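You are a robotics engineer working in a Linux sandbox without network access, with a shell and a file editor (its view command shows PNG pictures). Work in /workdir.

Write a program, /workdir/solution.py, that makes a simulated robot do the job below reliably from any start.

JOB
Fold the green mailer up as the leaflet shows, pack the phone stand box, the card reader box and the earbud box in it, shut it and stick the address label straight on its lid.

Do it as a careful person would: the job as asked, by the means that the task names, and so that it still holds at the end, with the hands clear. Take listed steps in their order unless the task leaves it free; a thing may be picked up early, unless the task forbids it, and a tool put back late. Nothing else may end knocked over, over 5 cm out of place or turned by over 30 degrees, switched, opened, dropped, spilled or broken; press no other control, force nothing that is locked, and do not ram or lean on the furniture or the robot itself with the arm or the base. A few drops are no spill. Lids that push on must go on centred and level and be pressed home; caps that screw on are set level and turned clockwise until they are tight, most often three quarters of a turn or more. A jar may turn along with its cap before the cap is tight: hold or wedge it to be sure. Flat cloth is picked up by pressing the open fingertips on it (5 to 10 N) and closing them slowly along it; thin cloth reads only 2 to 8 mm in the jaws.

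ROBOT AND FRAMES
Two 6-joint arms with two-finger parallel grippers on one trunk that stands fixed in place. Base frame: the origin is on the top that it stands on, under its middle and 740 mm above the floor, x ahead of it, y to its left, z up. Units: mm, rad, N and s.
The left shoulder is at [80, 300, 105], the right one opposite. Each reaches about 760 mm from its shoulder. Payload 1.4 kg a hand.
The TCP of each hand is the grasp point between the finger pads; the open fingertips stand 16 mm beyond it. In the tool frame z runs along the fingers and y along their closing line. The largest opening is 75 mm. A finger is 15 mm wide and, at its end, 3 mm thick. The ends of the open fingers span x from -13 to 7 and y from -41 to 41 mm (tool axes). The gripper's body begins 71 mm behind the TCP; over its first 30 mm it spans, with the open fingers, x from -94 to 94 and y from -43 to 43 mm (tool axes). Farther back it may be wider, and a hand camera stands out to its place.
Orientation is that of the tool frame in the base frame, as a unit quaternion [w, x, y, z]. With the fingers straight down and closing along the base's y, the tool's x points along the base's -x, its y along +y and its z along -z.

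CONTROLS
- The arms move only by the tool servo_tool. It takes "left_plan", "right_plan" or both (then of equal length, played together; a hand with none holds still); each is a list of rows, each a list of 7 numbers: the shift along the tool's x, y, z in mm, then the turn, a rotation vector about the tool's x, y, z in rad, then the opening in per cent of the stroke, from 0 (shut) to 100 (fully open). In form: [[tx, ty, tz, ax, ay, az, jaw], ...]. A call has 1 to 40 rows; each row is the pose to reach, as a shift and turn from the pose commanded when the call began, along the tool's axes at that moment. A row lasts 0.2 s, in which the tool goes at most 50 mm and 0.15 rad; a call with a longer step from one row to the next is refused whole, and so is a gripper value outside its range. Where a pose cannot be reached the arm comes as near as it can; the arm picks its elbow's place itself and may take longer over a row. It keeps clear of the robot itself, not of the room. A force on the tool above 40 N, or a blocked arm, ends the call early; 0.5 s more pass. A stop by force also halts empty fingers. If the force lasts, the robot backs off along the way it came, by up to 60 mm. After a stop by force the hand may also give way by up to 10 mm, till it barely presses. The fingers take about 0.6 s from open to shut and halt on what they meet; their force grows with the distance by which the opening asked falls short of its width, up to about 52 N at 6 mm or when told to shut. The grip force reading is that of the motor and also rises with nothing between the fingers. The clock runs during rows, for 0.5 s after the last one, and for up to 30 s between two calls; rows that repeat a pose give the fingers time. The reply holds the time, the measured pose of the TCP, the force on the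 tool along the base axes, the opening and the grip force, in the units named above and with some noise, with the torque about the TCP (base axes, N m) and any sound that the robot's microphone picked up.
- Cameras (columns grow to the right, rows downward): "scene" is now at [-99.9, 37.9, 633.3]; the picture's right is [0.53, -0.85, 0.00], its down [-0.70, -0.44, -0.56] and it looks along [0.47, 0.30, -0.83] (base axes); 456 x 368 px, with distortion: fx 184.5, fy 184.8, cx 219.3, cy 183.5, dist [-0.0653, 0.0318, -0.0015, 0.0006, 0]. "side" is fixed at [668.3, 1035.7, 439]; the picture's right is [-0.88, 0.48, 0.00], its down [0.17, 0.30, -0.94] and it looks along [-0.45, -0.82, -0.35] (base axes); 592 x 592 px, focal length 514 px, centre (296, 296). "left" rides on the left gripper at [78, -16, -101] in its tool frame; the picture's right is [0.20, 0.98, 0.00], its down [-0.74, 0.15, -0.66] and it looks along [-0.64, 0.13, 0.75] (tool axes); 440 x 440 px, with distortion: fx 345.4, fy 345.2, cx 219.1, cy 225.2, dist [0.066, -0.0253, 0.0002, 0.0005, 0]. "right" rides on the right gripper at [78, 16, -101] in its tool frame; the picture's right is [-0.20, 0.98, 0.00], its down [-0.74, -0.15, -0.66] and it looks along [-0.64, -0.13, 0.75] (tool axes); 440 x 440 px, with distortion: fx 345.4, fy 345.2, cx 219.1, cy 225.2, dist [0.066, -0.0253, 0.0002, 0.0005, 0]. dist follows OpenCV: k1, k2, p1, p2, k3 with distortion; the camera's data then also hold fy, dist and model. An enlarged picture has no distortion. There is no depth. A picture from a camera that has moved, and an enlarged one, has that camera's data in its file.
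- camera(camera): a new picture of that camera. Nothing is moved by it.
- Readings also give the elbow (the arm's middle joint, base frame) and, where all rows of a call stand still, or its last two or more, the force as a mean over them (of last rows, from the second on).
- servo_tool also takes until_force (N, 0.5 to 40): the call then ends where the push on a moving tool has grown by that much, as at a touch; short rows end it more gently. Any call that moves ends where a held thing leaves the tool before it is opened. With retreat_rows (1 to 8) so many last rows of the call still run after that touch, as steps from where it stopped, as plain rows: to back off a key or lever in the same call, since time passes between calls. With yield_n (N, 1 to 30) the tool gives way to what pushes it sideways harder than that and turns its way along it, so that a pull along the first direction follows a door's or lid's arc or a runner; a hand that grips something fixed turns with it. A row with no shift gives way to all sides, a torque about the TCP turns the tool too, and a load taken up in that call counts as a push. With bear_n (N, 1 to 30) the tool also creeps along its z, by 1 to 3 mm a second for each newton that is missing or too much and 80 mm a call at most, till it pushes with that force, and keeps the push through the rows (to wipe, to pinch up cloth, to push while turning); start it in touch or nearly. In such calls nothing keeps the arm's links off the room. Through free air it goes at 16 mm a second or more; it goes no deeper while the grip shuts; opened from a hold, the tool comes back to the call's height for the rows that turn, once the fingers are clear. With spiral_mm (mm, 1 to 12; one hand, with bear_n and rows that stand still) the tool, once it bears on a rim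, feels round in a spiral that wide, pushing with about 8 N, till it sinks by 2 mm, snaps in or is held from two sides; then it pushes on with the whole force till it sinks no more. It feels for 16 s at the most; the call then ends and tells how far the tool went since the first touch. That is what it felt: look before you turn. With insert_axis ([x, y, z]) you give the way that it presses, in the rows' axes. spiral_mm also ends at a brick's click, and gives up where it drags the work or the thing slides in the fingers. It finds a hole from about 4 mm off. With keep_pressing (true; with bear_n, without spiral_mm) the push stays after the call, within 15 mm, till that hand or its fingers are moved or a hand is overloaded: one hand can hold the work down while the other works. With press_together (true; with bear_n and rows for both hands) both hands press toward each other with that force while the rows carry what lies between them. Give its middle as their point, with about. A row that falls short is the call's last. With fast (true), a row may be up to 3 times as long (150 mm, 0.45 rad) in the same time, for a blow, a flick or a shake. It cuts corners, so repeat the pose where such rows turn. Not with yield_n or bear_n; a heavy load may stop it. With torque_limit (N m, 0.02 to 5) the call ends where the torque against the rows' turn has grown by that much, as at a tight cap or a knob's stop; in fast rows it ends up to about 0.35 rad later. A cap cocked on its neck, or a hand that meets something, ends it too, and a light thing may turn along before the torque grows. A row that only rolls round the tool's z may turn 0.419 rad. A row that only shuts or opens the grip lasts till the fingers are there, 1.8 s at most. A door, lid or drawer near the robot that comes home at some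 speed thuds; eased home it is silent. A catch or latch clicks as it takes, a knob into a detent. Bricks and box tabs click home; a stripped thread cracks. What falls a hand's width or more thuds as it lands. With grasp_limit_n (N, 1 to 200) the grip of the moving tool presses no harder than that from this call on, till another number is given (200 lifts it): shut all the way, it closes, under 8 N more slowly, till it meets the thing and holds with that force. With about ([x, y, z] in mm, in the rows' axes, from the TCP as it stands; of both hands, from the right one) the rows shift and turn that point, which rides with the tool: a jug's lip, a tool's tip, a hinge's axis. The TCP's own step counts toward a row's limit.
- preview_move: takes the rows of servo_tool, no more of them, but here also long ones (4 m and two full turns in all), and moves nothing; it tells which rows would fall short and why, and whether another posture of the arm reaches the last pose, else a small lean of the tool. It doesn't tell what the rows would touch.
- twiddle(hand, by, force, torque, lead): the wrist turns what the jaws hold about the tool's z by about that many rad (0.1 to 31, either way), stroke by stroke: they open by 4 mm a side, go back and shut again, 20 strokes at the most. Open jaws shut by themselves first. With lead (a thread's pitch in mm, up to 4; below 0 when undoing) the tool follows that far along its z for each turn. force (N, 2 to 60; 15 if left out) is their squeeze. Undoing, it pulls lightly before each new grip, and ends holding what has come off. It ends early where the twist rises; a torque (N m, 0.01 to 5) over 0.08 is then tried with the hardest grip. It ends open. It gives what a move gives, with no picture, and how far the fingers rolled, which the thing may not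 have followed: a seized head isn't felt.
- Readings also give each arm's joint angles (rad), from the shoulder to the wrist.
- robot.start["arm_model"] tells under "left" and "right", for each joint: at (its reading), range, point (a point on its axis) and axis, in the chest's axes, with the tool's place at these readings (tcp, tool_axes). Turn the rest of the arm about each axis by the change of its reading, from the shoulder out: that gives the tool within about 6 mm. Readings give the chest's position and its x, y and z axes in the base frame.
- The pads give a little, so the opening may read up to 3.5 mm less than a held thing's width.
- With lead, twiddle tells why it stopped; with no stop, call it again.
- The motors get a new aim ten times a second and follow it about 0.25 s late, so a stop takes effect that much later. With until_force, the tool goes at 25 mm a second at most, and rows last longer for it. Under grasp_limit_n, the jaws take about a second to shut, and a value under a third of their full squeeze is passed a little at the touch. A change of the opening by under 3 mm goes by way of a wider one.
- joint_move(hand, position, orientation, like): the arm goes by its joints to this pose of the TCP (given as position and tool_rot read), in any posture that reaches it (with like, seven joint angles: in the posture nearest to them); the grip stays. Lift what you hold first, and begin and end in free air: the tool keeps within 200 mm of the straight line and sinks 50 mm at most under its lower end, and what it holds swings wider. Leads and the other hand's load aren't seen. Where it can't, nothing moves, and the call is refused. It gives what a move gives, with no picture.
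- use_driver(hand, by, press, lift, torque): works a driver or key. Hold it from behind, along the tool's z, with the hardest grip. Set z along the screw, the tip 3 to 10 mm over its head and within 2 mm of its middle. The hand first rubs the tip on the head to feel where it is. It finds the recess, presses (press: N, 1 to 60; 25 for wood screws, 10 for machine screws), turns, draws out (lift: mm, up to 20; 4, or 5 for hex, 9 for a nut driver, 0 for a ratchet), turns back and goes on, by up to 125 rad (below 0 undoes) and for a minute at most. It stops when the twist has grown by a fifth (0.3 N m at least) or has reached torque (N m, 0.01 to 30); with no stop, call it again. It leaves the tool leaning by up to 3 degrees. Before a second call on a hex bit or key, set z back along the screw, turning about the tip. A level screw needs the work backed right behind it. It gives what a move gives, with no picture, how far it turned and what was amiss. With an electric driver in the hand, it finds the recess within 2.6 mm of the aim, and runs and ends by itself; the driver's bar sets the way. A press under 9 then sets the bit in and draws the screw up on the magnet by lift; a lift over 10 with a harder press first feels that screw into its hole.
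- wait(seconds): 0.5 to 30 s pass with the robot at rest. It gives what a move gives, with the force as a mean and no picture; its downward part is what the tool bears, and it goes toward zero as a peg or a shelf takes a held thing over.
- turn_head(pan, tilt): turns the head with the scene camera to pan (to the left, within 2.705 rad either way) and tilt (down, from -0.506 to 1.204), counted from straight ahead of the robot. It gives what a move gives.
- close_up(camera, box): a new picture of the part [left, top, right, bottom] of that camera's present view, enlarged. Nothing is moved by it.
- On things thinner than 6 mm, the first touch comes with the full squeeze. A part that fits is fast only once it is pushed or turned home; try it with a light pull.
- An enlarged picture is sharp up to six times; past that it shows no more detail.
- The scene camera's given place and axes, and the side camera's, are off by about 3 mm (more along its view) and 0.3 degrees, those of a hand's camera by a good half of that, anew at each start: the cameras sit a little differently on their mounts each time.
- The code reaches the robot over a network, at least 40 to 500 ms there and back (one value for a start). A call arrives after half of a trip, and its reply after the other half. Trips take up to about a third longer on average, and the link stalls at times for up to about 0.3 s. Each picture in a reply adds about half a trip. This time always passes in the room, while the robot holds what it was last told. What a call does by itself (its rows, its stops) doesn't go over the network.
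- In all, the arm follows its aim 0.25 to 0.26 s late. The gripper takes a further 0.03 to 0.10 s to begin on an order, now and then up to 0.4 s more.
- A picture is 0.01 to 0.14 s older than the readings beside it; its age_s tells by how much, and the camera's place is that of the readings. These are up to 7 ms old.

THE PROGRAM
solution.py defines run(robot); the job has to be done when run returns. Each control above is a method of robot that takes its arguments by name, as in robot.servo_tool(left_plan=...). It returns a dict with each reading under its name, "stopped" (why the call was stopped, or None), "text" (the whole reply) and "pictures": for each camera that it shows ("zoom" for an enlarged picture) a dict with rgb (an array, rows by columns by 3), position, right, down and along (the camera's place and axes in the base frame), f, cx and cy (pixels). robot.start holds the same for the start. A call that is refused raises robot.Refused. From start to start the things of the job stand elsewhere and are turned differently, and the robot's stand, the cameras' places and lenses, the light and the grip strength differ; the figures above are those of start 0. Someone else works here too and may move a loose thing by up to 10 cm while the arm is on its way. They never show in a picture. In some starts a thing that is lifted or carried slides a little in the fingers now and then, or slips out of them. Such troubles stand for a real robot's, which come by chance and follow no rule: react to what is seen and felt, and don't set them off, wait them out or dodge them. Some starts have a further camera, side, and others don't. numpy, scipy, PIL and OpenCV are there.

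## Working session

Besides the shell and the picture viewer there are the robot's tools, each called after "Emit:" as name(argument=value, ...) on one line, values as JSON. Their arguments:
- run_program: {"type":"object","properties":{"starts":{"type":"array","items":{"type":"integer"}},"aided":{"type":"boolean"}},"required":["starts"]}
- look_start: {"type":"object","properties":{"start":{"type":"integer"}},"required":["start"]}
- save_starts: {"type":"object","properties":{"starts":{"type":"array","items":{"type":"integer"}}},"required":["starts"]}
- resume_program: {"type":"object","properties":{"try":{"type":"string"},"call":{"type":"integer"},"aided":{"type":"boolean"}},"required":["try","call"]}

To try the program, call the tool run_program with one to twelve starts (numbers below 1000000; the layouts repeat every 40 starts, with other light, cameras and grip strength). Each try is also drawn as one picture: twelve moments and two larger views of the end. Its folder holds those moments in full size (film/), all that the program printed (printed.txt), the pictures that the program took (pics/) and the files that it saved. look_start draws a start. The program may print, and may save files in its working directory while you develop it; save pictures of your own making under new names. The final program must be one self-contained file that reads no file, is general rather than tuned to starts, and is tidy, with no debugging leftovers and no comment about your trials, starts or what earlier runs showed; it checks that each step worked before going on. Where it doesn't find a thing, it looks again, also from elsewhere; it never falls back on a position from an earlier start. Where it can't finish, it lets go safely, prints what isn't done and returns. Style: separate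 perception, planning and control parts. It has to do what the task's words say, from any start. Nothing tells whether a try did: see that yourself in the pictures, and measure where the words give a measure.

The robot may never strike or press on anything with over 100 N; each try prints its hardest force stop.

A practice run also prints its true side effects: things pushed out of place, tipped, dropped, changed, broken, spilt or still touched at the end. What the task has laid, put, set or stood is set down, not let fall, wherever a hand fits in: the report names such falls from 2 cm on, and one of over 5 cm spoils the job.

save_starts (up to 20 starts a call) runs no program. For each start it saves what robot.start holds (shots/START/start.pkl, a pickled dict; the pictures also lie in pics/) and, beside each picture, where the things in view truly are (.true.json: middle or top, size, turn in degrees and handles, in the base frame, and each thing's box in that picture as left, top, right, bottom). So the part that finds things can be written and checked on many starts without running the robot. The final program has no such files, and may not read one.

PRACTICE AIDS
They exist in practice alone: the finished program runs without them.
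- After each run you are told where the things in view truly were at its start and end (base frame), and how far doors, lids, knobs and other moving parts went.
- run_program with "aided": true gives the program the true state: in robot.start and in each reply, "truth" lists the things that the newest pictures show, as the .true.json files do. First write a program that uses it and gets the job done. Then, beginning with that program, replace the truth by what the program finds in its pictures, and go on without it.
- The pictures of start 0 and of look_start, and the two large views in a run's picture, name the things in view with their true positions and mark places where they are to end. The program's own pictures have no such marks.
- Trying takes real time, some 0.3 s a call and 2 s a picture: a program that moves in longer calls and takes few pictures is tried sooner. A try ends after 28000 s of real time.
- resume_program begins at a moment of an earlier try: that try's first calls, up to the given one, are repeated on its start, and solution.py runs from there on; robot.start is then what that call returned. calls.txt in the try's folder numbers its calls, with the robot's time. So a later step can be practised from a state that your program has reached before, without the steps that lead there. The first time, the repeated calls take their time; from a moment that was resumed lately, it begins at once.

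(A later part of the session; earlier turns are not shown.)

```bash
cd /workdir; cat dev/p7_eyes.py
```

```text
# ----------------------------------------------------------------------------
# Perception, part 2: what is believed about the things, the arms and the cameras
# ----------------------------------------------------------------------------

ITEMS = {"phone stand box": BoxShape("red", (100, 45, 17)), "card reader box": BoxShape("yellow", (70, 40, 17)),
         "earbud box": BoxShape("purple", (55, 55, 20))}
FEEDER, LEAFLET = (120, 118, 75), (420, 195, 270)
LABEL = BoxShape("white", (100, 92, 0.2), FEEDER[2])
LABEL_AHEAD = 37.0  # how far the label's middle lies from the feeder's, along the label's y
SHAPES = {"mailer": CARD_SHAPE, "label": LABEL, **ITEMS}


class Belief:
    """Named lists of numbers with their joint covariance."""

    def __init__(self):
        self.slot, self.mean, self.doubt = {}, np.zeros(0), np.zeros((0, 0))

    def __contains__(self, name):
        return name in self.slot

    def __getitem__(self, name):
        return self.mean[self.slot[name]]

    def spread(self, name):
        return np.sqrt(np.diag(self.doubt)[self.slot[name]])

    def put(self, name, values, spread, part=slice(None)):
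        """Sets values afresh, forgetting what was known of them."""
        if name not in self.slot:
            self.slot[name] = len(self.mean) + np.arange(len(values))
            self.mean, self.doubt = np.pad(self.mean, (0, len(values))), np.pad(self.doubt, (0, len(values)))
        at = self.slot[name][part]
        self.mean[at], self.doubt[at], self.doubt[:, at] = values, 0, 0
        self.doubt[at, at] = np.square(spread)

    def blur(self, name, spread, part=slice(None), keep=1.0):
        """Adds doubt to some values, after shrinking them to a share."""
        at = self.slot[name][part]
        self.mean[at] *= keep
        self.doubt[at] *= keep
        self.doubt[:, at] *= keep
        self.doubt[at, at] += np.square(spread)

    def sensitivity(self, source, eye):
        """How a camera shifts and turns, in its own axes, with all the values; eye(errors) gives its pose."""
        errors, H = self[source], np.zeros((6, len(self.mean)))
        back = inv(eye(errors))
        for at, step in zip(self.slot[source], np.eye(len(errors)) * 1e-5):
            D = back @ eye(errors + step)
            H[:, at] = np.r_[D[:3, 3], D[2, 1], D[0, 2], D[1, 0]] / 1e-5
        return H

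    def fit(self, view, name, reaches, rough=False):
        """Fits a thing to a picture, and takes over what that tells if the fit is good. Returns the parts sought and met."""
        shape, camera, values = SHAPES[name], view.eye(self[view.source]), self[name]
        H = np.vstack([self.sensitivity(view.source, view.eye), np.eye(len(self.mean))[self.slot[name]]])
        L = np.linalg.cholesky(H @ self.doubt @ H.T + 1e-10 * np.eye(len(H)))

        def model(z):
            y = L @ z
            return camera @ pose(rot(y[3:6]), y[:3]), shape.poses(values + y[6:])

        z = fit_outline(view, shape, model, np.zeros(len(H)), 9) if rough else np.zeros(len(H))
        z, doubt, names, met = fit_edges(view, shape, model, z, reaches)
        good = met.sum() >= max(15, 0.5 * len(met)) and np.abs(z).max() < 5
        if good:
            gain = self.doubt @ np.linalg.solve(L, H).T
            self.mean = self.mean + gain @ z
            self.doubt = self.doubt + gain @ (doubt - np.eye(len(z))) @ gain.T
            view.pose = view.eye(self[view.source])
        self.last = z, names, met
        return good


def top_view(view, image, height, low, high, cell):
    """An image of a view as seen from above on a level plane, rows along x, and where the view shows that plane."""
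    x, y = np.meshgrid(np.arange(low[0], high[0], cell), np.arange(low[1], high[1], cell), indexing="ij")
    uv = view.project(np.stack([x, y, 0 * x + height], -1))
    return view.sample(image, uv), view.clear(uv)


def search_mailer(view, cell=5.0, radius=66):
    """Where the flat blank best covers the green in a picture, and what share of it is seen there."""
    low = np.array([-500.0, -1000.0])
    green, clear = top_view(view, view.colour("green"), CARD, low, (1000, 1000), cell)
    votes, best = (np.where(green > 0.04, 1, -1) * clear).astype(np.float32), (0, None)
    for yaw in np.radians(np.arange(0, 360, 5)):
        stamp = np.zeros((2 * radius + 1,) * 2, np.float32)
        for panel in PANELS.values():
            cv2.fillPoly(stamp, [np.round((panel.outline @ rot(EZ * yaw)[:2, :2].T)[:, ::-1] / cell + radius).astype(np.int32)], 1)
        _, score, _, at = cv2.minMaxLoc(cv2.matchTemplate(votes, stamp, cv2.TM_CCORR) / stamp.sum())
        if score > best[0]:
            best = score, [*(low + (np.array(at[::-1]) + radius) * cell), wrap(yaw)]
    return best[1], best[0]


def search_box(view, shape, near=None):
    """Where patches of a box's colour and of about its size lie, the likeliest or nearest first."""
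    mask = ((view.colour(shape.colour) > 0.06) & (view.blocked == 0)).astype(np.uint8)
    count, _, stats, middles = cv2.connectedComponentsWithStats(cv2.morphologyEx(mask, cv2.MORPH_CLOSE, np.ones((3, 3))))
    found, half = [], shape.size[2] / 2
    for area, middle in zip(stats[1:, 4], view.ground(middles[1:], shape.foot + half) if count > 1 else ()):
        whole = cv2.contourArea(cv2.convexHull(view.project(middle + shape.corners - EZ * half).astype(np.float32)))
        if 0.3 < area / max(whole, 1) < 1.8 and np.linalg.norm(middle[:2]) < 1100:
            found.append((abs(np.log(area / whole)) if near is None else np.linalg.norm(middle[:2] - near[:2]), *middle[:2]))
    return [np.array(each[1:]) for each in sorted(found)]


def feeder_side(view, xy, yaw):
    """The label's yaw at which its feeder best covers the dark grey round it, and what share of the feeder is that grey."""
    def patch(shape, T):
        mask = np.zeros_like(view.blocked)
        cv2.fillConvexPoly(mask, cv2.convexHull(view.project(apply(T, shape.corners)).astype(np.int32)), 1)
        return (mask > 0) & (view.blocked == 0)

    label = patch(LABEL, LABEL.poses([*xy, yaw])["box"])
    if not label.any():
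        return yaw, 0.0
    dark = (view.light < 0.5 * np.percentile(view.light[label], 90)) & (view.shares[..., 2] > view.shares[..., 0] - 0.01) & (view.colour("green") < 0.04)
    yaws = yaw + np.arange(4) * np.pi / 2
    bodies = [patch(BoxShape(None, FEEDER), flat_pose(*xy, a) @ shift(-LABEL_AHEAD * EY)) & ~label for a in yaws]
    best = np.argmax([(2 * dark[body] - 1).sum() for body in bodies])
    return wrap(yaws[best]), dark[bodies[best]].sum() / max(bodies[best].sum(), 1)


class Ground:
    """A map of where bare table has been seen."""

    CELL, LOW, HIGH = 8.0, np.array([-600.0, -1000.0]), np.array([1000.0, 1000.0])

    def __init__(self, view, place):
        """Learns the table's colour from beside the blank."""
        uv = view.project(apply(place, [(x, y, 0) for x in np.arange(-300, 100, 10) for y in np.arange(-260, 261, 10)]))[None]
        shares = view.sample(view.shares, uv)[view.clear(uv) & (view.sample(view.colour("green"), uv) < 0.03) & (view.sample(view.shares[..., 0] - view.shares[..., 2], uv) > 0.03)]
        self.tint = np.median(shares - shares[:, 1:2], 0)
        self.bare, self.white = np.zeros((2, *np.ceil((self.HIGH - self.LOW) / self.CELL).astype(int)), bool)
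        self.front = place[:3, 0]

    def add(self, view):
        off = np.linalg.norm(view.shares - view.shares[..., 1:2] - self.tint, axis=2).astype(np.float32)
        off, clear = top_view(view, off, 0, self.LOW, self.HIGH, self.CELL)
        self.bare |= cv2.morphologyEx((clear & (off < 0.035)).astype(np.uint8), cv2.MORPH_OPEN, np.ones((3, 3))) > 0
        self.white |= clear & (top_view(view, view.colour("white"), 0, self.LOW, self.HIGH, self.CELL)[0] > 0.02)

    def cells(self, xy):
        return np.clip(np.round((np.asarray(xy)[..., :2] - self.LOW) / self.CELL).astype(int), 0, np.array(self.bare.shape) - 1)

    def outline(self):
        """The table's outline: the hull of the larger bare patches."""
        _, patches, stats, _ = cv2.connectedComponentsWithStats(self.bare.astype(np.uint8))
        cells = np.argwhere(self.bare & (stats[patches, 4] > 80))
        return cv2.convexHull((self.LOW + cells * self.CELL).astype(np.float32))

    def fixtures(self):
        """The leaflet's stand, and the walls that may rise from the table's back and ends."""
        middle, size, angle = cv2.minAreaRect(self.outline())
        table, cells = flat_pose(*middle, np.radians(angle)), np.argwhere(self.white)
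        on_table = (np.abs(apply(inv(table), np.c_[self.LOW + cells * self.CELL, np.zeros(len(cells))])[:, :2]) < np.array(size) / 2 - 25).all(1)
        white = np.zeros(self.white.shape, np.uint8)
        white[tuple(cells[on_table].T)] = 1
        white = cv2.morphologyEx(cv2.morphologyEx(white, cv2.MORPH_CLOSE, np.ones((7, 7))), cv2.MORPH_OPEN, np.ones((5, 5)))
        _, patches, stats, _ = cv2.connectedComponentsWithStats(white)
        sheet = self.LOW + np.argwhere(patches == 1 + np.argmax(np.r_[stats[1:, 4], 0])) * self.CELL
        sheet, seen = np.c_[sheet, np.zeros(len(sheet))], len(sheet) > 350
        ways = np.array([sign * table[:3, int(size[1] < size[0])] for sign in (1, -1)])
        front = ways[np.argmax(ways @ (table[:3, 3] - sheet.mean(0) if seen else self.front))]
        along, found = np.cross(front, EZ), {}
        for name, out, reach in (("back wall", -front, min(size) / 2), ("end wall", along, max(size) / 2), ("other end wall", -along, max(size) / 2)):
            found[name] = Solid(pose(axes(out, x=EZ), table[:3, 3] + out * reach), rectangle(4000, 4000), 20, 2000)
        if seen:
            foot = np.percentile(sheet @ front, 99.5) + self.CELL
            ends = np.percentile(sheet[sheet @ front > foot - 70] @ along, (0, 100))
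            spare = 10 + max(0, LEAFLET[0] - np.ptp(ends))
            found["leaflet"] = Solid(pose(np.column_stack([front, EZ, along]), foot * front),
                                     [(0, 0), (-0.7 * LEAFLET[1], LEAFLET[2]), (-LEAFLET[1], 0)], ends[0] - spare, ends[1] + spare)
        return found

    def room_at(self, xy):
        """How far bare table reaches all round some points."""
        distance = cv2.distanceTransform(self.bare.astype(np.uint8), cv2.DIST_L2, 3) * self.CELL
        return distance[tuple(np.moveaxis(self.cells(xy), -1, 0))]


def best_yaw(view, shape, xy):
    patches, yaws = Patches(view, shape.colour, 110), np.radians(np.arange(0, 180, 9))
    return yaws[np.argmin([(patches.misses(shape, view.pose, shape.poses([*xy, yaw])) ** 2).sum() for yaw in yaws])]


class Eyes:
    """Takes pictures and keeps the belief up to date with them."""

    def __init__(self, arms):
        self.arms, self.robot, self.belief = arms, arms.robot, Belief()
        self.belief.put("scene", np.zeros(6), [2.5, 2.5, 5, .005, .005, .005])
        for hand in HANDS:
            self.belief.put(hand, arms[hand].kin.errors, Kinematics.SPREAD)
        self.posture = {hand: arms[hand].q for hand in HANDS}
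        self.head = self.robot.start["pictures"]["scene"]

    def prepared(self, view, source, eye):
        """A view from the best-known place of its camera, with the robot blocked out."""
        view.source, view.eye, view.pose = source, eye, eye(self.belief[source])
        for hand in HANDS:
            arm, doubt = self.arms[hand], min(2.5 + 400 * self.belief.spread(hand)[:3].min(), 12)
            view.block_hand(arm.pose, arm.opening, 3.5 if hand == source else doubt)
            balls = np.c_[arm_balls(arm.kin, arm.true_q, arm.opening), RADII][RADII > 9]
            view.block_balls(np.vstack([balls[-9:] if hand == source else balls + [0, 0, 0, doubt / 2], [(*arm.kin.base[:2], z, 45) for z in (20, 60)]]))
        view.block_balls(POLE[:-2])
        return view

    def scene_view(self, picture):
        view = View(picture)
        given = view.pose
        return self.prepared(view, "scene", lambda errors: given @ pose(rot(errors[3:]), errors[:3]))

    def hand_view(self, hand, picture=None):
        picture = picture or self.arms.take(self.robot.camera(camera=hand))["pictures"][hand]
        arm = self.arms[hand]
        q, heading, keep = arm.q, arm.heading, np.exp(-np.linalg.norm(arm.q - self.posture[hand]) / 0.6)
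        self.belief.blur(hand, Kinematics.SPREAD[Kinematics.LOCAL] * np.sqrt(1 - keep ** 2), Kinematics.LOCAL, keep)
        self.posture[hand] = q
        return self.prepared(View(picture), hand, lambda errors: arm.camera(q, heading, errors))

    def turn_head(self, point):
        pan = np.clip(np.arctan2(point[1], point[0] + 160), -2.7, 2.7)
        self.arms.take(self.robot.turn_head(pan=float(pan), tilt=float(min(np.arctan2(630, np.hypot(point[0] + 100, point[1])), 1.2))))
        return self.whole_view()

    def whole_view(self):
        self.head = self.arms.take(self.robot.camera(camera="scene"))["pictures"]["scene"]
        return self.scene_view(self.head)

    def head_view(self, point, radius):
        """An enlarged picture of a ball, from the head."""
        points = point + radius * np.vstack([np.eye(3), -np.eye(3)[:2]])
        head = View(self.head)
        if not head.shows(head.project(points), 0).all():
            head = self.turn_head(point)
        uv = np.clip(head.project(points), 0, head.size)
        half = min(max(np.ptp(uv, axis=0).max() / 2, 36), head.size.min() / 2)
        middle = np.clip((uv.min(0) + uv.max(0)) / 2, half, head.size - half)
        box = [int(v) for v in (*(middle - half), *(middle + half))]
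        return self.scene_view(self.arms.take(self.robot.close_up(camera="scene", box=box))["pictures"]["zoom"])

    def fit(self, view, name, reaches=(7, 4, 2.5, 2), rough=False):
        good = self.belief.fit(view, name, reaches, rough)
        self.recall(self.belief)
        return good

    def find_box(self, view, name):
        """Looks for a box anywhere in a picture; one from the head is enlarged for it."""
        shape, known = SHAPES[name], name in self.belief
        for xy in search_box(view, shape, self.belief[name] if known else None)[:3]:
            if shape is LABEL and feeder_side(view, xy, best_yaw(view, shape, xy))[1] < 0.5:
                continue
            close = self.head_view(np.r_[xy, shape.foot], 0.5 * shape.size[0] + 50) if view.source == "scene" else view
            xy = [*search_box(close, shape, xy), xy][0]
            yaw, was = best_yaw(close, shape, xy), self.belief[name][2] if known else 0.0
            yaw = was + wrap(yaw - was, np.pi / 2 if shape.size[0] == shape.size[1] else np.pi)
            before = copy.deepcopy(self.belief)
            self.belief.put(name, [*xy, feeder_side(close, xy, yaw)[0] if shape is LABEL else yaw], [12, 12, 0.2])
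            if self.fit(close, name, rough=shape is not LABEL):
                return True
            self.recall(before)
        return False

    def find_blank(self, view):
        place, share = search_mailer(view)
        if share < 0.3:
            return False
        self.belief.put("mailer", np.r_[place, np.zeros(len(CARD_SHAPE.creases))], np.r_[10, 10, 0.06, np.full(len(CARD_SHAPE.creases), 0.1)])
        self.ground = Ground(view, self.place)
        self.ground.add(view)
        return self.fit(self.head_view(apply(self.place, (-60, 0, 0)), 240), "mailer", (12, 7, 4, 3))

    def track(self, view):
        """Fits the mailer to a picture; if it is not where it was, looks farther round."""
        self.belief.blur("mailer", [0.5, 0.5, 0.003], slice(3))
        if self.fit(view, "mailer"):
            return True
        before = copy.deepcopy(self.belief)
        self.belief.blur("mailer", [40, 40, 0.15], slice(3))
        if len(before.last[2]) >= 30 and self.fit(view, "mailer", (12, 7, 4, 2.5, 2), rough=True):
            return True
        self.recall(before)
        return False

    def recall(self, belief):
        self.belief = belief
        for hand in HANDS:
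            self.arms[hand].kin.adopt(belief[hand])

    def expect(self, angles=(), spread=3.0, place=None, slip=0.0):
        """Takes note of what a move should have done to the mailer, and by how many mm that may have slipped."""
        for name in angles:
            self.belief.put("mailer", angles[name], spread, 3 + CARD_SHAPE.creases.index(name))
        if place is not None:
            self.belief.put("mailer", [*place[:2, 3], yaw_of(place)], np.zeros(3), slice(3))
        self.belief.blur("mailer", [slip, slip, slip / 120], slice(3))

    def solids(self):
        """The loose things that have been found."""
        found = {name: Box(shape.poses(self.belief[name])["box"], shape.size) for name, shape in ITEMS.items() if name in self.belief}
        if "label" in self.belief:
            place = flat_pose(*self.belief["label"])
            found["feeder"] = Box(place @ shift(-LABEL_AHEAD * EY), FEEDER)
            found["label"] = Box(place @ shift((LABEL.foot - 2) * EZ), (*LABEL.size[:2], 4))
        return found

    @property
    def place(self):
        return flat_pose(*self.belief["mailer"][:3])

    @property
    def angles(self):
        return dict(zip(CARD_SHAPE.creases, self.belief["mailer"][3:]))
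```

```bash
cd /workdir; cat dev/p5_moves.py
```

```text
# ----------------------------------------------------------------------------
# Planning, part 3: the folds as stations in the mailer's frame
# ----------------------------------------------------------------------------

SIDES = {"+": 1, "-": -1}
OVERFOLD = 151.0
PRESS = 25.0  # N with which the card is held on the table
BITE = 17.0  # how far from a free edge a panel is pushed
# Flaps that are first lifted by a pinch: their length, and the places along the crease where an edge can be had.
FLAPS = {"front": (65.0, (-75, -50, -25, 25, 50, 75)), "inner+": (65.5, (0,)), "inner-": (65.5, (0,))}


def rest_after(angle):
    """Where a crease comes to rest after it has been bent to an angle for a moment."""
    return 5 + max(angle - 17, 0) / 1.8


def outward(name):
    """The way from a flat panel's crease to its free edge."""
    return np.cross(EZ, PANELS[name].axis)


def bearing_of(v):
    return np.degrees(np.arctan2(v[1], v[0]))


def face(name, angles, flat):
    """Where a flat place on a panel's outer face lies at these angles, and the way into the card there."""
    T = panel_poses(np.eye(4), angles)[name]
    return apply(T, (flat[0], flat[1], 0)), T[:3, 2]


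def moved(poses, by):
    """The poses shifted by a vector, or each by its own."""
    poses = poses.copy()
    poses[:, :3, 3] += by
    return poses


def wall_at(angles, wall, angle):
    """The angles with a wall folded. Far over, the floor's corners bend its ears back."""
    back = -np.interp(angle, (118, 128, 149, 158), (0, 22, 45, 71))
    return {**angles, wall: angle, **{f"{wall} ear{tag}": min(back, angles.get(f"{wall} ear{tag}", 0)) for tag in SIDES}}


def side_at(angles, tag, outer, roll):
    """The angles with an outer wall raised and its inner wall rolled over by so much in all."""
    ears = {ear: max(angles.get(ear, 0), outer) for ear in ("front ear" + tag, "back ear" + tag)}
    inner = min(0.87 * roll, 90)
    return {**angles, **ears, "outer" + tag: outer, "top" + tag: roll - inner, "inner" + tag: inner}


def poke(name, angles, flat, short=0.0, axes_=ANY_AXES, by_edge=False, **more):
    """A station at which the shut fingertips push on a panel's outer face, or stand short of it.

    By a free edge, fingers that would not get under the panel push on that edge with their flank."""
    point, push = face(name, angles, flat)
    poses, fits = touching(axes_, point, push), axes_[:, :, 2] @ push > (-0.5 if push[2] > 0.4 else -0.2)
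    if by_edge:
        edge, tip = face(name, angles, flat + BITE * outward(name)[:2])[0], tip_corners(0, 0)
        along, hinge = unit(edge - point), unit(np.cross(edge - point, push))
        flank = tip + (np.vstack([finger_points(0, side)[1] for side in (1, -1)]) - tip) * np.clip(edge[2] - 4, 6, BITE) / 21
        ahead = np.einsum("nij,ni->nj", axes_, np.cross(axes_[:, :, 2], hinge))
        low, high = (corners[(ahead @ corners.T).argmax(1)] for corners in (tip, flank))
        ridge = np.einsum("nij,nj->ni", axes_, low - high)
        slope = np.degrees(np.arctan2(-ridge @ push, -ridge @ along))
        on_edge = poses_at(axes_, edge, high)
        on_edge[:, :3, 3] += np.outer((point - on_edge[:, :3] @ [1, 0, TIP - 8, 1]) @ hinge, hinge)
        poses = np.where((slope > 0)[:, None, None], on_edge, poses)
        fits = (slope < 80) & (slope > -130) & (np.abs(axes_[:, :, 2] @ hinge) < 0.8)
        more.setdefault("grip", (name,))
        push = unit(push - along * max(push[2] - 0.3, 0) * 1.6)
    away = unit(push * [1, 1, 0]) if push[2] > 0 and by_edge else push
    return Station(moved(poses, -short * away), 0.0, angles, touch=(name,), push=None if short else push,
                   spot=(1, 0, TIP), bias=np.where(fits, 0.0, np.inf), **more)


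def pinch(name, angles, along, most):
    """Lifts a flat flap: one fingertip presses the card down by the crease, the other takes the edge round."""
    panel, u, length = PANELS[name], outward(name), FLAPS[name][0]
    opening, inner = length + 9.5, panel.pivot * [1, 1, 0] + along * panel.axis - 4.5 * u
    lean, flip = grid(np.radians(np.arange(-24, 25, 8)), (1, -1))
    upright = np.array([rot(u * a) @ axes(-EZ, y=u * f) for a, f in zip(lean, flip)])
    flaps = (name, panel.parent, "outer+", "outer-")

    def at(roll, height, width, **more):
        turned = rot(panel.axis * np.radians(roll)) @ upright
        spots = np.c_[np.where(lean * flip > 0, -4, 6) * (lean != 0) + (lean == 0), -flip * width / 2, np.full(len(flip), TIP)]
        shape = {**angles, name: max(angles.get(name, 0), roll + 3)}
        return Station(poses_at(turned, inner + height * EZ, spots), width, shape, touch=("table", *flaps), grip=(name,), **more)

    return [at(0, 60, opening, bias=12 * lean ** 2 + (55 - most) / 4, tag="above"), at(0, 14, opening, keep=True, tag="near"),
            at(-6, 8, opening, keep=True), at(0, CARD, opening, keep=True, tag="down", press=PRESS)] + \
        [at(roll, CARD, length + 4, keep=True, tag="lift", press=PRESS) for roll in np.linspace(0, most, 6)[1:]]


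def by_wall(angles, states):
    """Takes the front wall between the fingers and leads the mailer through some states, each a tag, a place and angles."""
    along, lean, flip = grid(np.arange(-75, 76, 25), np.radians(np.arange(-48, 49, 12)), (1, -1))
    turned = np.array([rot(EX * a) @ axes(-EZ, y=EX * f) for a, f in zip(lean, flip)])
    poses = poses_at(turned, np.c_[np.full(len(lean), HALF_X), along, np.full(len(lean), 28)], (0, 0, TIP))
    held = Station(poses, CARD, {**angles, "front": 90}, grip=("front", "front ear+", "front ear-"))

    def astride(shape, **more):
        wide = np.clip(24 + 66 * np.cos(np.radians(shape["front"])), 30, FULL)
        at = moved(poses, (wide / 2 - 9 - 6 * (shape["front"] > 75)) * EX - 6 * (shape["front"] < 60) * EZ)
        return held.like(at, opening=wide, angles=shape, tag="astride", **more), held.like(moved(at, 55 * EZ), opening=wide, angles=shape, tag="above", **more)

    stations = [*astride(angles)[::-1], held.like(poses, tag="grip")]
    stations[0].keep, stations[0].bias = False, 3 * lean ** 2 + np.abs(along) / 100
    for tag, place, shape in states:
        T = turn_about(PANELS["front"].pivot, PANELS["front"].axis * np.radians(shape["front"] - 90))
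        stations.append(held.like(T @ poses, place=place, angles=shape, tag=tag, touch=("table",)))
    return stations + list(astride({**shape, "front": 90 if states[0][0] == "over" else max(angles["front"], 45)}, place=place))


def slide_by_wall(angles, start, goal):
    distance, turn = gap(start, goal)
    count = 1 + int(max(distance / 50, turn / 0.2))
    return by_wall(angles, [("slide", blend(start, goal, (i + 1) / count), {**angles, "front": 90}) for i in range(count)])


def bend_front(angles, place, most):
    states = [("over", place, wall_at(angles, "front", a)) for a in np.linspace(90, most, 5)[1:]]
    return by_wall(angles, states + [("upright", place, {**angles, "front": 90, "front ear+": -18, "front ear-": -18})])


def crease_back(angles, place, most):
    """Tips the floor up round the back crease, and sets it down again with the back wall at the angle it has kept."""
    def tipped(tag, angle, back):
        T = place @ turn_about(PANELS["back"].pivot, -PANELS["back"].axis * np.radians(angle))
        return tag, T, {**angles, "back": back, "front": 90 - min(angle / 4, 12)}

    rest = rest_after(most)
    return by_wall(angles, [tipped("up", a, a) for a in np.linspace(0, most, 7)[1:]] + [tipped("down", a, rest) for a in np.linspace(rest, 0, 4)])


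def curl_side(angles, tag):
    """Pushes a lifted inner wall over, then bears nearer to its crease, which takes the outer wall up with it."""
    name, s = "inner" + tag, SIDES[tag]
    first = angles.get("outer" + tag, 0), angles.get("top" + tag, 0) + angles.get(name, 0)
    stations = drawn_back(poke(name, angles, (0, s * (240 - BITE)), short=12, by_edge=True, grip=(), tag="near"), 40)
    for outer, roll, y in ((0, 0, 240 - BITE), (3, 36, 240 - BITE), (6, 50, 221), (12, 66, 212), (25, 74, 205), (45, 78, 204), (65, 82, 206), (87, 88, 208)):
        shape = side_at(angles, tag, max(outer, first[0]), max(roll, first[1]))
        stations.append(poke(name, shape, (0, s * y), by_edge=y > 215))
    return stations


def drawn_back(station, by):
    """A station and, before it, the same tool poses drawn back along the fingers."""
    first = station.like(moved(station.poses, -by * station.poses[:, :3, 2]), bias=station.bias, keep=False, tag="above")
    return [first, station.like(station.poses, tag=station.tag)]


def fold_back(angles, along, reach):
    """Folds the creased back wall far over by pushing on the lid just beyond its crease; the lid leads a little."""
    contact, first, name = (-reach, along), angles["back"], "lid" if reach > 128 else "back"
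    stations = drawn_back(poke(name, angles, contact, short=8, tag="near"), 50)
    for a in np.linspace(first, OVERFOLD, 2 + int((OVERFOLD - first) / 12)):
        lead = min(0.22 * min(a - first, 9 + 0.46 * a), 2.1 * (OVERFOLD - a))
        stations.append(poke(name, {**wall_at(angles, "back", a), "lid": lead * (name == "lid")}, contact))
    return stations


def fold_ear(angles, name, goal=150.0):
    """Pushes an ear round, low down, where the push hardly bends its wall."""
    flat, first = (78 * (1 if "front" in name else -1), 147 * SIDES[name[-1]]), angles.get(name, 0)
    stations = [poke(name, angles, flat, short=14, tag="near")]
    return stations + [poke(name, {**angles, name: a}, flat) for a in np.linspace(first, goal, 2 + int((goal - first) / 22))]


def fold_wing(angles, name, goal):
    """Pushes a wing round; the lid gives a little to the push."""
    flat, first = (-180, 134 * SIDES[name[-1]]), angles.get(name, 0)
    stations = [poke(name, angles, flat, short=16, tag="near"), poke(name, angles, flat)]
    for a in np.linspace(first, goal, 2 + int((goal - first) / 22))[1:]:
        stations.append(poke(name, {**angles, name: a, "lid": angles.get("lid", 0) + 7 * np.cos(np.radians(a))}, flat))
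    return stations


def bend_tuck(angles, s):
    """Takes the tuck flap by one side, bends it, and swings the lid forward by it."""
    lean, flip = grid(np.radians(np.arange(-40, 41, 10)), (1, -1))
    grips = poses_at(np.array([rot(EZ * a) @ axes(-s * EY, y=EZ * f) for a, f in zip(lean, flip)]), np.array([-281, s * 70, CARD / 2]), (1, 0, TIP))
    first = angles.get("lid", 0), angles.get("tuck", 0)

    def at(lid, tuck, opening=CARD, out=0, **more):
        shape = {**angles, "lid": lid, "tuck": tuck}
        return Station(panel_poses(np.eye(4), shape)["tuck"] @ moved(grips, s * out * EY), opening, shape, grip=("tuck", "lid"), keep=True, **more)

    stations = [at(*first, 44, 50, tag="above", bias=2 * lean ** 2), at(*first, 44, tag="astride"), at(*first, tag="grip")]
    stations[0].keep = False
    stations += [at(first[0], tuck, tag="bend") for tuck in np.linspace(first[1], 98, 5)[1:]]
    stations += [at(lid, tuck, tag="swing") for lid, tuck in ((18, 78), (36, 58), (54, 50))]
    return stations + [at(24, 50, tag="back"), at(24, 50, 22, tag="astride"), at(24, 50, 22, 40, tag="above")]


def tuck_in(angles, side):
    """One fingertip bends the tuck flap in. The other comes to bear on the lid, and takes it down once the flap is in the box."""
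    lean, y = grid(np.radians(np.arange(-48, 49, 8)), (-40, -20, 0, 20, 40))
    first = angles.get("lid", 0), angles.get("tuck", 0)

    def at(lid, tuck, slope=None, opening=None, short=0.0, by="tuck", **more):
        shape = {**angles, "lid": lid, "tuck": tuck}
        (point, push), (rear, down) = face("tuck", shape, (-281, 0)), face("lid", shape, (-214, 0))
        across = unit(point - rear) if slope is None else rot(EY * np.radians(slope)) @ EX
        opening = np.linalg.norm(point - rear) if opening is None else opening
        turned = np.array([rot(across * a) @ axes(np.cross(EY, across), y=side * across) for a in lean])
        finger, point, push = (side, point, push) if by == "tuck" else (-side, rear, down)
        poses = moved(touching(turned, point - short * push, push, opening, finger), np.outer(y, EY))
        return Station(poses, opening, shape, touch=("tuck", "lid"), grip=("tuck", "lid") if tuck > 80 else (),
                       spot=tip_corners(opening, finger).mean(0), keep=True, **more)

    stations = [at(*first, 0, 70, short=18, bias=3 * lean ** 2 + np.abs(y) / 40, tag="near")]
    stations[0].keep = False
    stations += [at(first[0] + (48 - first[0]) * t, first[1] + (88 - first[1]) * t, 0, 70 - 16 * t, tag="bend") for t in (0, 0.33, 0.67, 1)]
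    stations += [at(lid, tuck, tag="bend") for lid, tuck in ((52, 102), (57, 116), (65, 116), (73, 116))]
    stations += [at(74, 108, 22, 52, by="lid", tag="free"), at(76, 103, 6, 66, by="lid", tag="free"), at(83, 97, 4, 66, by="lid", tag="free")]
    return stations + [at(90, 90, 4, 66, by="lid", tag="shut"), at(90, 90, 4, 66, short=45, by="lid", tag="off")]


LABEL_BEND = (0, 15.3, 0)  # the label's overhang bends about this line along its x


def carry_label(angles, source, targets, corner):
    """Takes the label by a corner of its overhang, peels it off and lays it at one of some poses, all in the mailer's frame.

    The fingers lie in the plane of the overhang, bent up. The far edge droops and sticks first, so they come down in an arc round that."""
    bearing, flip, up, lay, target = grid(np.arange(-80, 81, 10), (90, -90), np.radians((0, 12, 24, 36, 48, 58)), np.radians((12, 24, 36)), np.arange(len(targets)))
    grips, targets = poses_at(tool_axes(bearing - 90, 0, flip), np.array([34 * corner, 35, 0]), (1, 0, TIP)), np.array(targets)[target]
    taken, laid = (T @ np.array([turn_about(LABEL_BEND, EX * a) for a in turns]) @ grips for T, turns in ((source, up), (targets, lay)))
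    under = moved(taken, np.outer(np.sin(up), 4 * source[:3, 1] - 19.7 * EZ) + EZ)
    length, back = LABEL_BEND[1] + LABEL.size[1] / 2, -laid[:, :3, 2]
    bias = (bearing / 70) ** 2 + (up - 0.35) ** 2 + 2 * lay + target * 0.1

    def lowered(height):
        return moved(laid, (height + 1) * EZ - (length - np.sqrt(length ** 2 - np.clip(height - 10, 0, 45) ** 2)) * targets[:, :3, 1])

    stations = [Station(moved(under, 28 * source[:3, 1] + 5 * EZ), 32.0, angles, bias=bias, tag="above")]
    stations += [Station(poses, opening, angles, grip=("label", "lid"), keep=True, tag=tag) for poses, opening, tag in (
        (under, 32.0, "under"), (taken, 0.0, "take"), (moved(taken, 40 * EZ), 0.0, "peel"), (moved(taken, 90 * EZ), 0.0, "peel"),
        *((lowered(height), 0.0, "lay") for height in (90, 55, 45, 35, 20, 0)),
        (moved(laid, 5 * EZ), 10.0, "open"), (moved(laid, 5 * EZ + 28 * back), 10.0, "off"), (moved(laid, 25 * EZ + 50 * back), 10.0, "off"))]
    stations[5].swing = np.inf
    return stations


def roll_side(angles, tag, side):
    """One fingertip rolls the inner wall over and down while the other comes to back the outer wall."""
    name, s = "inner" + tag, SIDES[tag]
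    lean, x = grid(np.radians(np.arange(-32, 33, 8)), (-14, 0, 14))
    walls = (name, "top" + tag, "outer" + tag, "front ear" + tag, "back ear" + tag)
    first = angles.get("outer" + tag, 0), angles.get("top" + tag, 0) + angles.get(name, 0)

    def at(outer, roll, tilt, short=0.0, **more):
        shape = side_at(angles, tag, outer, roll)
        tilt = np.radians(tilt)
        across = s * np.cos(tilt) * EY - np.sin(tilt) * EZ
        point, push = face(name, shape, (0, s * 222))
        back, back_push = face("outer" + tag, shape, (0, s * 150))
        opening = min(FULL, (back - point) @ back_push / (across @ back_push) + np.interp(roll, (60, 125, 180), (14, 3, 0)))
        turned = np.array([rot(across * s * a) @ axes(np.cross(across, s * EX), y=-side * across) for a in lean])
        corners = finger_points(opening, side)[0]
        poses = touching(turned, point - short * push, push, opening, side)
        return Station(moved(poses, np.outer(x, EX)), opening, shape, touch=walls, grip=walls if roll > 115 else (),
                       push=None if short else push, spot=corners.mean(0), **more)

    stations = [at(*first, 55, short=16, bias=4 * lean ** 2 + np.abs(x) / 14, tag="near")]
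    for share, tilt in ((0, 55), (0.33, 48), (0.67, 40), (1, 32)):
        stations.append(at(first[0] + (88 - first[0]) * share, first[1] + (100 - first[1]) * share, tilt, keep=True))
    stations += [at(90, roll, tilt, keep=True) for roll, tilt in ((118, 22), (135, 14), (150, 8), (165, 3))]
    stations.append(at(90, 180, 0, keep=True, tag="squeeze"))
    last = stations[-1]
    return stations + [last.like(last.poses, opening=26.0, tag="open"), last.like(moved(last.poses, 24 * EZ + 12 * EX), opening=26.0, tag="off")]


def transfer(angles, size, source, targets, height):
    """Takes a box across its width from one pose to one of some others, all in the mailer's frame."""
    turn, lean, target = grid(np.arange(4) if size[0] < 60 else (0, 2), np.radians(np.arange(-45, 46, 15)), np.arange(len(targets)))
    grips = poses_at(np.array([rot(EZ * t * np.pi / 2) @ rot(EY * a) @ axes(-EZ, y=EY) for t, a in zip(turn, lean)]),
                     np.outer(4 + 6 * np.abs(lean), EZ), (1, 0, TIP))
    taken, put = source @ grips, np.array(targets)[target] @ grips
    wide, snug = min(size[1] + 22, FULL), size[1] + 9
    return [Station(moved(taken, 45 * EZ), wide, angles, bias=5 * lean ** 2 + target * 0.02, tag="above")] + [
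        Station(poses, opening, angles, touch=("table",), keep=True, tag=tag) for poses, opening, tag in (
            (taken, wide, "take"), (moved(taken, height * EZ), size[1], "lifted"), (moved(put, height * EZ), size[1], "over"),
            (moved(put, 30 * EZ), size[1], "near"), (put, snug, "put"), (moved(put, 35 * EZ), snug, "off"))]


HOLD_AXES = all_axes((90, 77, 64, 51, 40))[::2]


def hold_down(room, places, during, under="floor"):
    """Presses a panel down with the shut fingers at one of some places, the first being liked best, during another hand's stations."""
    places = [xy for xy in places if room.inland(apply(room.place, (*xy, 0))) > 8]
    if not places:
        return None
    height = face("lid", during[-1].angles, (-190, 0))[0][2] if under == "lid" else CARD
    poses = np.vstack([touching(HOLD_AXES, np.array([x, y, height]), -EZ) for x, y in places])
    bias = 3 * (1 + poses[:, 2, 2]) + np.repeat(np.arange(len(places)), len(HOLD_AXES)) * 0.5
    picked = sorted({0, *np.linspace(len(during) // 2, len(during) - 1, 4).astype(int)})
    stations = []
    for each in (during[i] for i in picked[::-1]):
        T = panel_poses(np.eye(4), each.angles)["back" if under == "back" else "floor"]
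        stations.append(Station(T @ poses, 0.0, each.angles, touch=(under, "outer+", "outer-", "table"),
                                bias=0.0 if stations else bias, keep=bool(stations), tag="down", press=PRESS))
        stations[-1].place = each.place
    return stations + [stations[-1].like(moved(poses, 14 * EZ), tag="near")]


def places(*each):
    return [flat_pose(x, y, np.radians(yaw)) for x, y, yaw in each]


# Places for the mailer at which the arms' joints allow the moves of a stage.
FLAT_PLACES = places((355, 20, -20), (355, -25, 20), (345, 35, -25), (345, -35, 25), (320, 20, -20), (310, 0, 0), (355, 80, -20))
BACK_PLACES = places((345, 10, 0), (360, 20, 0), (335, 0, -15), (335, 0, 15), (360, 20, -20), (360, -25, 20), (375, 0, 0))
EAR_PLACES = places((310, 0, 0), (335, 0, 0), (320, 20, -20), (320, -20, 20))
SIDE_PLACES = {tag: places((290, -70 * s, 30 * s), (280, -90 * s, 30 * s), (300, -70 * s, 45 * s), (270, -50 * s, 40 * s), (310, 0, 150 * s))
               for tag, s in SIDES.items()}
LID_PLACES = places((335, 0, 30), (300, -70, 0), (335, 0, -30), (300, 70, 0), (335, -70, 0), (335, 70, 0))


class Plan:
    """Which hand works along which stations, and where the other holds the mailer."""

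    def __init__(self, cost, hand, stations, holder=None):
        self.cost, self.hand, self.stations, self.holder = cost, hand, stations, holder


def other(hand):
    return HANDS[1 - HANDS.index(hand)]


def side_of(room, hand):
    """On which side of the mailer a hand works when the arms do not cross."""
    return np.sign(room.kins[hand].side * room.place[1, 1])


def plan_move(room, variants, holds=None):
    """The best of some variants of a move, each a list of stations, with either hand; None if there is none.

    holds(stations) gives the stations of the hand that keeps the mailer still meanwhile."""
    found = []
    for hand in HANDS:
        for stations in variants(side_of(room, hand)):
            cost = room.chain(hand, stations)
            if np.isfinite(cost):
                found.append(Plan(cost, hand, stations))
    best = None
    for plan in sorted(found, key=lambda p: p.cost)[:5]:
        if best is not None and plan.cost > best.cost - 0.5:
            break
        if holds is not None:
            plan.holder = holds(plan.stations, side_of(room, plan.hand))
            plan.cost += 0.5 * room.chain(other(plan.hand), plan.holder, [room.sweep(plan.hand, plan.stations)]) if plan.holder else np.inf
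        if plan.cost < (np.inf if best is None else best.cost):
            best = plan
    return best


def work_side(stations):
    """On which side of the mailer's middle line a move ends."""
    return 1 if apply(stations[-1].pose, (0, 0, TIP))[1] > 0 else -1


def plan_pinch(room, angles, name):
    for most in (55, 46, 38, 30):
        plan = plan_move(room, lambda side: [pinch(name, angles, along, most) for along in FLAPS[name][1]])
        if plan:
            return plan
    return None


def plan_fold_back(room, angles):
    """The lid sweeps over the floor, so the other hand holds the flat side wall next to the push."""
    def holds(stations, side):
        return hold_down(room, [(x, -side * y) for y in (120, 140, 160) for x in (10, 30, -15)], stations)
    return plan_move(room, lambda side: [fold_back(angles, -side * along, reach) for along in (78, 45) for reach in (115, 146)], holds)


def plan_bend_front(room, angles):
    for most in (153, 149, 145):
        plan = plan_move(room, lambda side: [bend_front(angles, room.place, most)])
        if plan:
            return plan
    return None


def plan_crease_back(room, angles):
    def holds(stations, side):
        s = -work_side(stations)
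        return hold_down(room, [(x, y * s) for x in (-82, -90) for y in (50, 80)], [each for each in stations if each.tag in ("grip", "up")], "back")

    if min(room.card_clearance(room.place, {**angles, "back": a}) for a in (4, 10, 20, 35, 55)) < 2:
        return None
    for most in (104, 96, 88):
        plan = plan_move(room, lambda side: [crease_back(angles, room.place, most)], holds)
        if plan:
            return plan
    return None


def plan_ear(room, angles, name):
    s = SIDES[name[-1]]
    return plan_move(room, lambda side: [fold_ear(angles, name)],
                     lambda stations, side: hold_down(room, [(0, 0), (0, -30 * s), (20, -30 * s), (0, -60 * s), (20, -60 * s)], stations))


def plan_side(room, angles, tag, variants):
    """The other hand holds the floor, or the far side wall while that lies flat."""
    s = SIDES[tag]
    far = angles.get("outer" + ("-" if tag == "+" else "+"), 0)
    places = [(x, -y * s) for y in (20, 45, 70) for x in (0, 25)] + [(x, -125 * s) for x in (0, 25) if far < 10]
    return plan_move(room, variants, lambda stations, side: hold_down(room, places, stations))


def plan_curl(room, angles, tag):
    return plan_side(room, angles, tag, lambda side: [curl_side(angles, tag)])


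def plan_roll(room, angles, tag):
    return plan_side(room, angles, tag, lambda side: [roll_side(angles, tag, finger) for finger in (1, -1)])


def plan_wing(room, angles, name, goal=160.0):
    s = SIDES[name[-1]]
    return plan_move(room, lambda side: [fold_wing(angles, name, goal)],
                     lambda stations, side: hold_down(room, [(x, -y * s) for y in (20, 50) for x in (20, 0, 35)], stations))


def plan_bend_tuck(room, angles):
    return plan_move(room, lambda side: [bend_tuck(angles, s) for s in (1, -1)])


def plan_tuck_in(room, angles):
    return plan_move(room, lambda side: [tuck_in(angles, finger) for finger in (1, -1)])


LABEL_SPOT = (-1.0, 17.0)  # where the leaflet has the label's middle


def plan_label(room, angles, place, corner=1):
    """Plans to take the label from its place. The other hand holds it down while the first comes free."""
    height = face("lid", angles, (-190, 0))[0][2]
    targets = [flat_pose(*LABEL_SPOT, yaw, height) for yaw in (-np.pi / 2, np.pi / 2)]

    def holds(stations, side):
        off = np.sign(apply(stations[-4].pose, (0, 0, TIP))[:2] - LABEL_SPOT)
        return hold_down(room, [LABEL_SPOT - off * xy for xy in ((0, 0), (0, 33), (30, 0), (30, 33))], stations[-4:], "lid")
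    return plan_move(room, lambda side: [carry_label(angles, inv(room.place) @ place @ shift(LABEL.foot * EZ), targets, corner)], holds)


def plan_slide(room, angles, goal):
    """Plans to move the mailer as far towards a place as one grip allows."""
    least = min(room.card_clearance(room.place, angles), 2)
    for share in (1, 0.75, 0.5, 0.3):
        end = blend(room.place, goal, share)
        if all(room.card_clearance(blend(room.place, end, t), angles) >= least for t in np.linspace(0.1, 1, 10)):
            plan = plan_move(room, lambda side: [slide_by_wall(angles, room.place, end)])
            if plan:
                return plan
    return None


def plan_transfer(room, angles, name, targets, height=40.0):
    """Plans to put a box down at one of some poses in the base frame."""
    box, back = room.things[name], inv(room.place)

    def variants(side):
        stations = transfer(angles, box.size, back @ box.pose, [back @ T for T in targets], height)
        stations[3].swing = np.inf
        return [stations]
    return plan_move(room.without(name), variants)


def lookouts(room, angles, hand, mount, aims, distances, rng, balls=(), count=400):
    """True joint angles, well clear of everything, at which a hand's camera looks down at one of some points."""
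    turned = ANY_AXES[rng.integers(len(ANY_AXES), size=5 * count)]
    sight = unit(mount[:3, :3] @ [0, -0.25, 1])
    turned = turned[(turned @ sight)[:, 2] < -0.6][:count]
    spots = mount[:3, 3] + rng.uniform(*distances, (len(turned), 1)) * sight
    T = poses_at(turned, np.asarray(aims)[rng.integers(len(aims), size=len(turned))], spots)
    kin = room.kins[hand]
    q = kin.solve(T)[0]
    q = q[(kin.slack(T) > 0.1) & (np.abs(q[:, 4] - np.pi / 2) < 1.1) & (T[:, 2, 3] > 110)]
    if not len(q):
        return q
    centres = arm_balls(kin, q, FULL)
    return q[np.minimum(clearance(centres, room.solids(angles), balls), own_clearance(kin, centres)) >= FAR - 1]


def blank_points(place, angles):
    return np.vstack([apply(T, np.c_[PANELS[name].outline, np.zeros(len(PANELS[name].outline))]) for name, T in panel_poses(place, angles).items()])


def distance_to_blank(xy, places):
    """How far some points lie from the flat blank at the nearest of some places."""
    points = np.c_[xy, np.zeros(len(xy))]
    return np.min([((apply(inv(place), points)[:, :2] @ FAN) - extents).max(1) for place in places for extents in CardShape.extents.values()], 0)


def parking(room, ground, name, places):
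    """Poses on bare table where a box is out of the way of a blank at some places."""
    box, xy = room.things[name], np.column_stack(grid(np.arange(75, 700, 25), np.arange(-750, 751, 25)))
    away = distance_to_blank(xy, places) - box.radius
    free = np.min([np.linalg.norm(xy - thing.middle[:2], axis=1) - thing.radius for thing in room.things.values() if thing is not box], 0, initial=1e3)
    reach = np.min([np.abs(np.linalg.norm(xy - kin.base[:2], axis=1) - 300) for kin in room.kins.values()], 0)
    cost = np.linalg.norm(xy - box.middle[:2], axis=1) / 400 + 4 * np.exp(-away / 35) + (reach / 130) ** 4
    cost[(ground.room_at(xy) < box.radius + 5) | (free < box.radius + 25) | (away < 20)] = np.inf
    return [flat_pose(*xy[i], yaw) for i in np.argsort(cost)[:30:3] if np.isfinite(cost[i]) for yaw in np.arange(4) * np.pi / 4]
```

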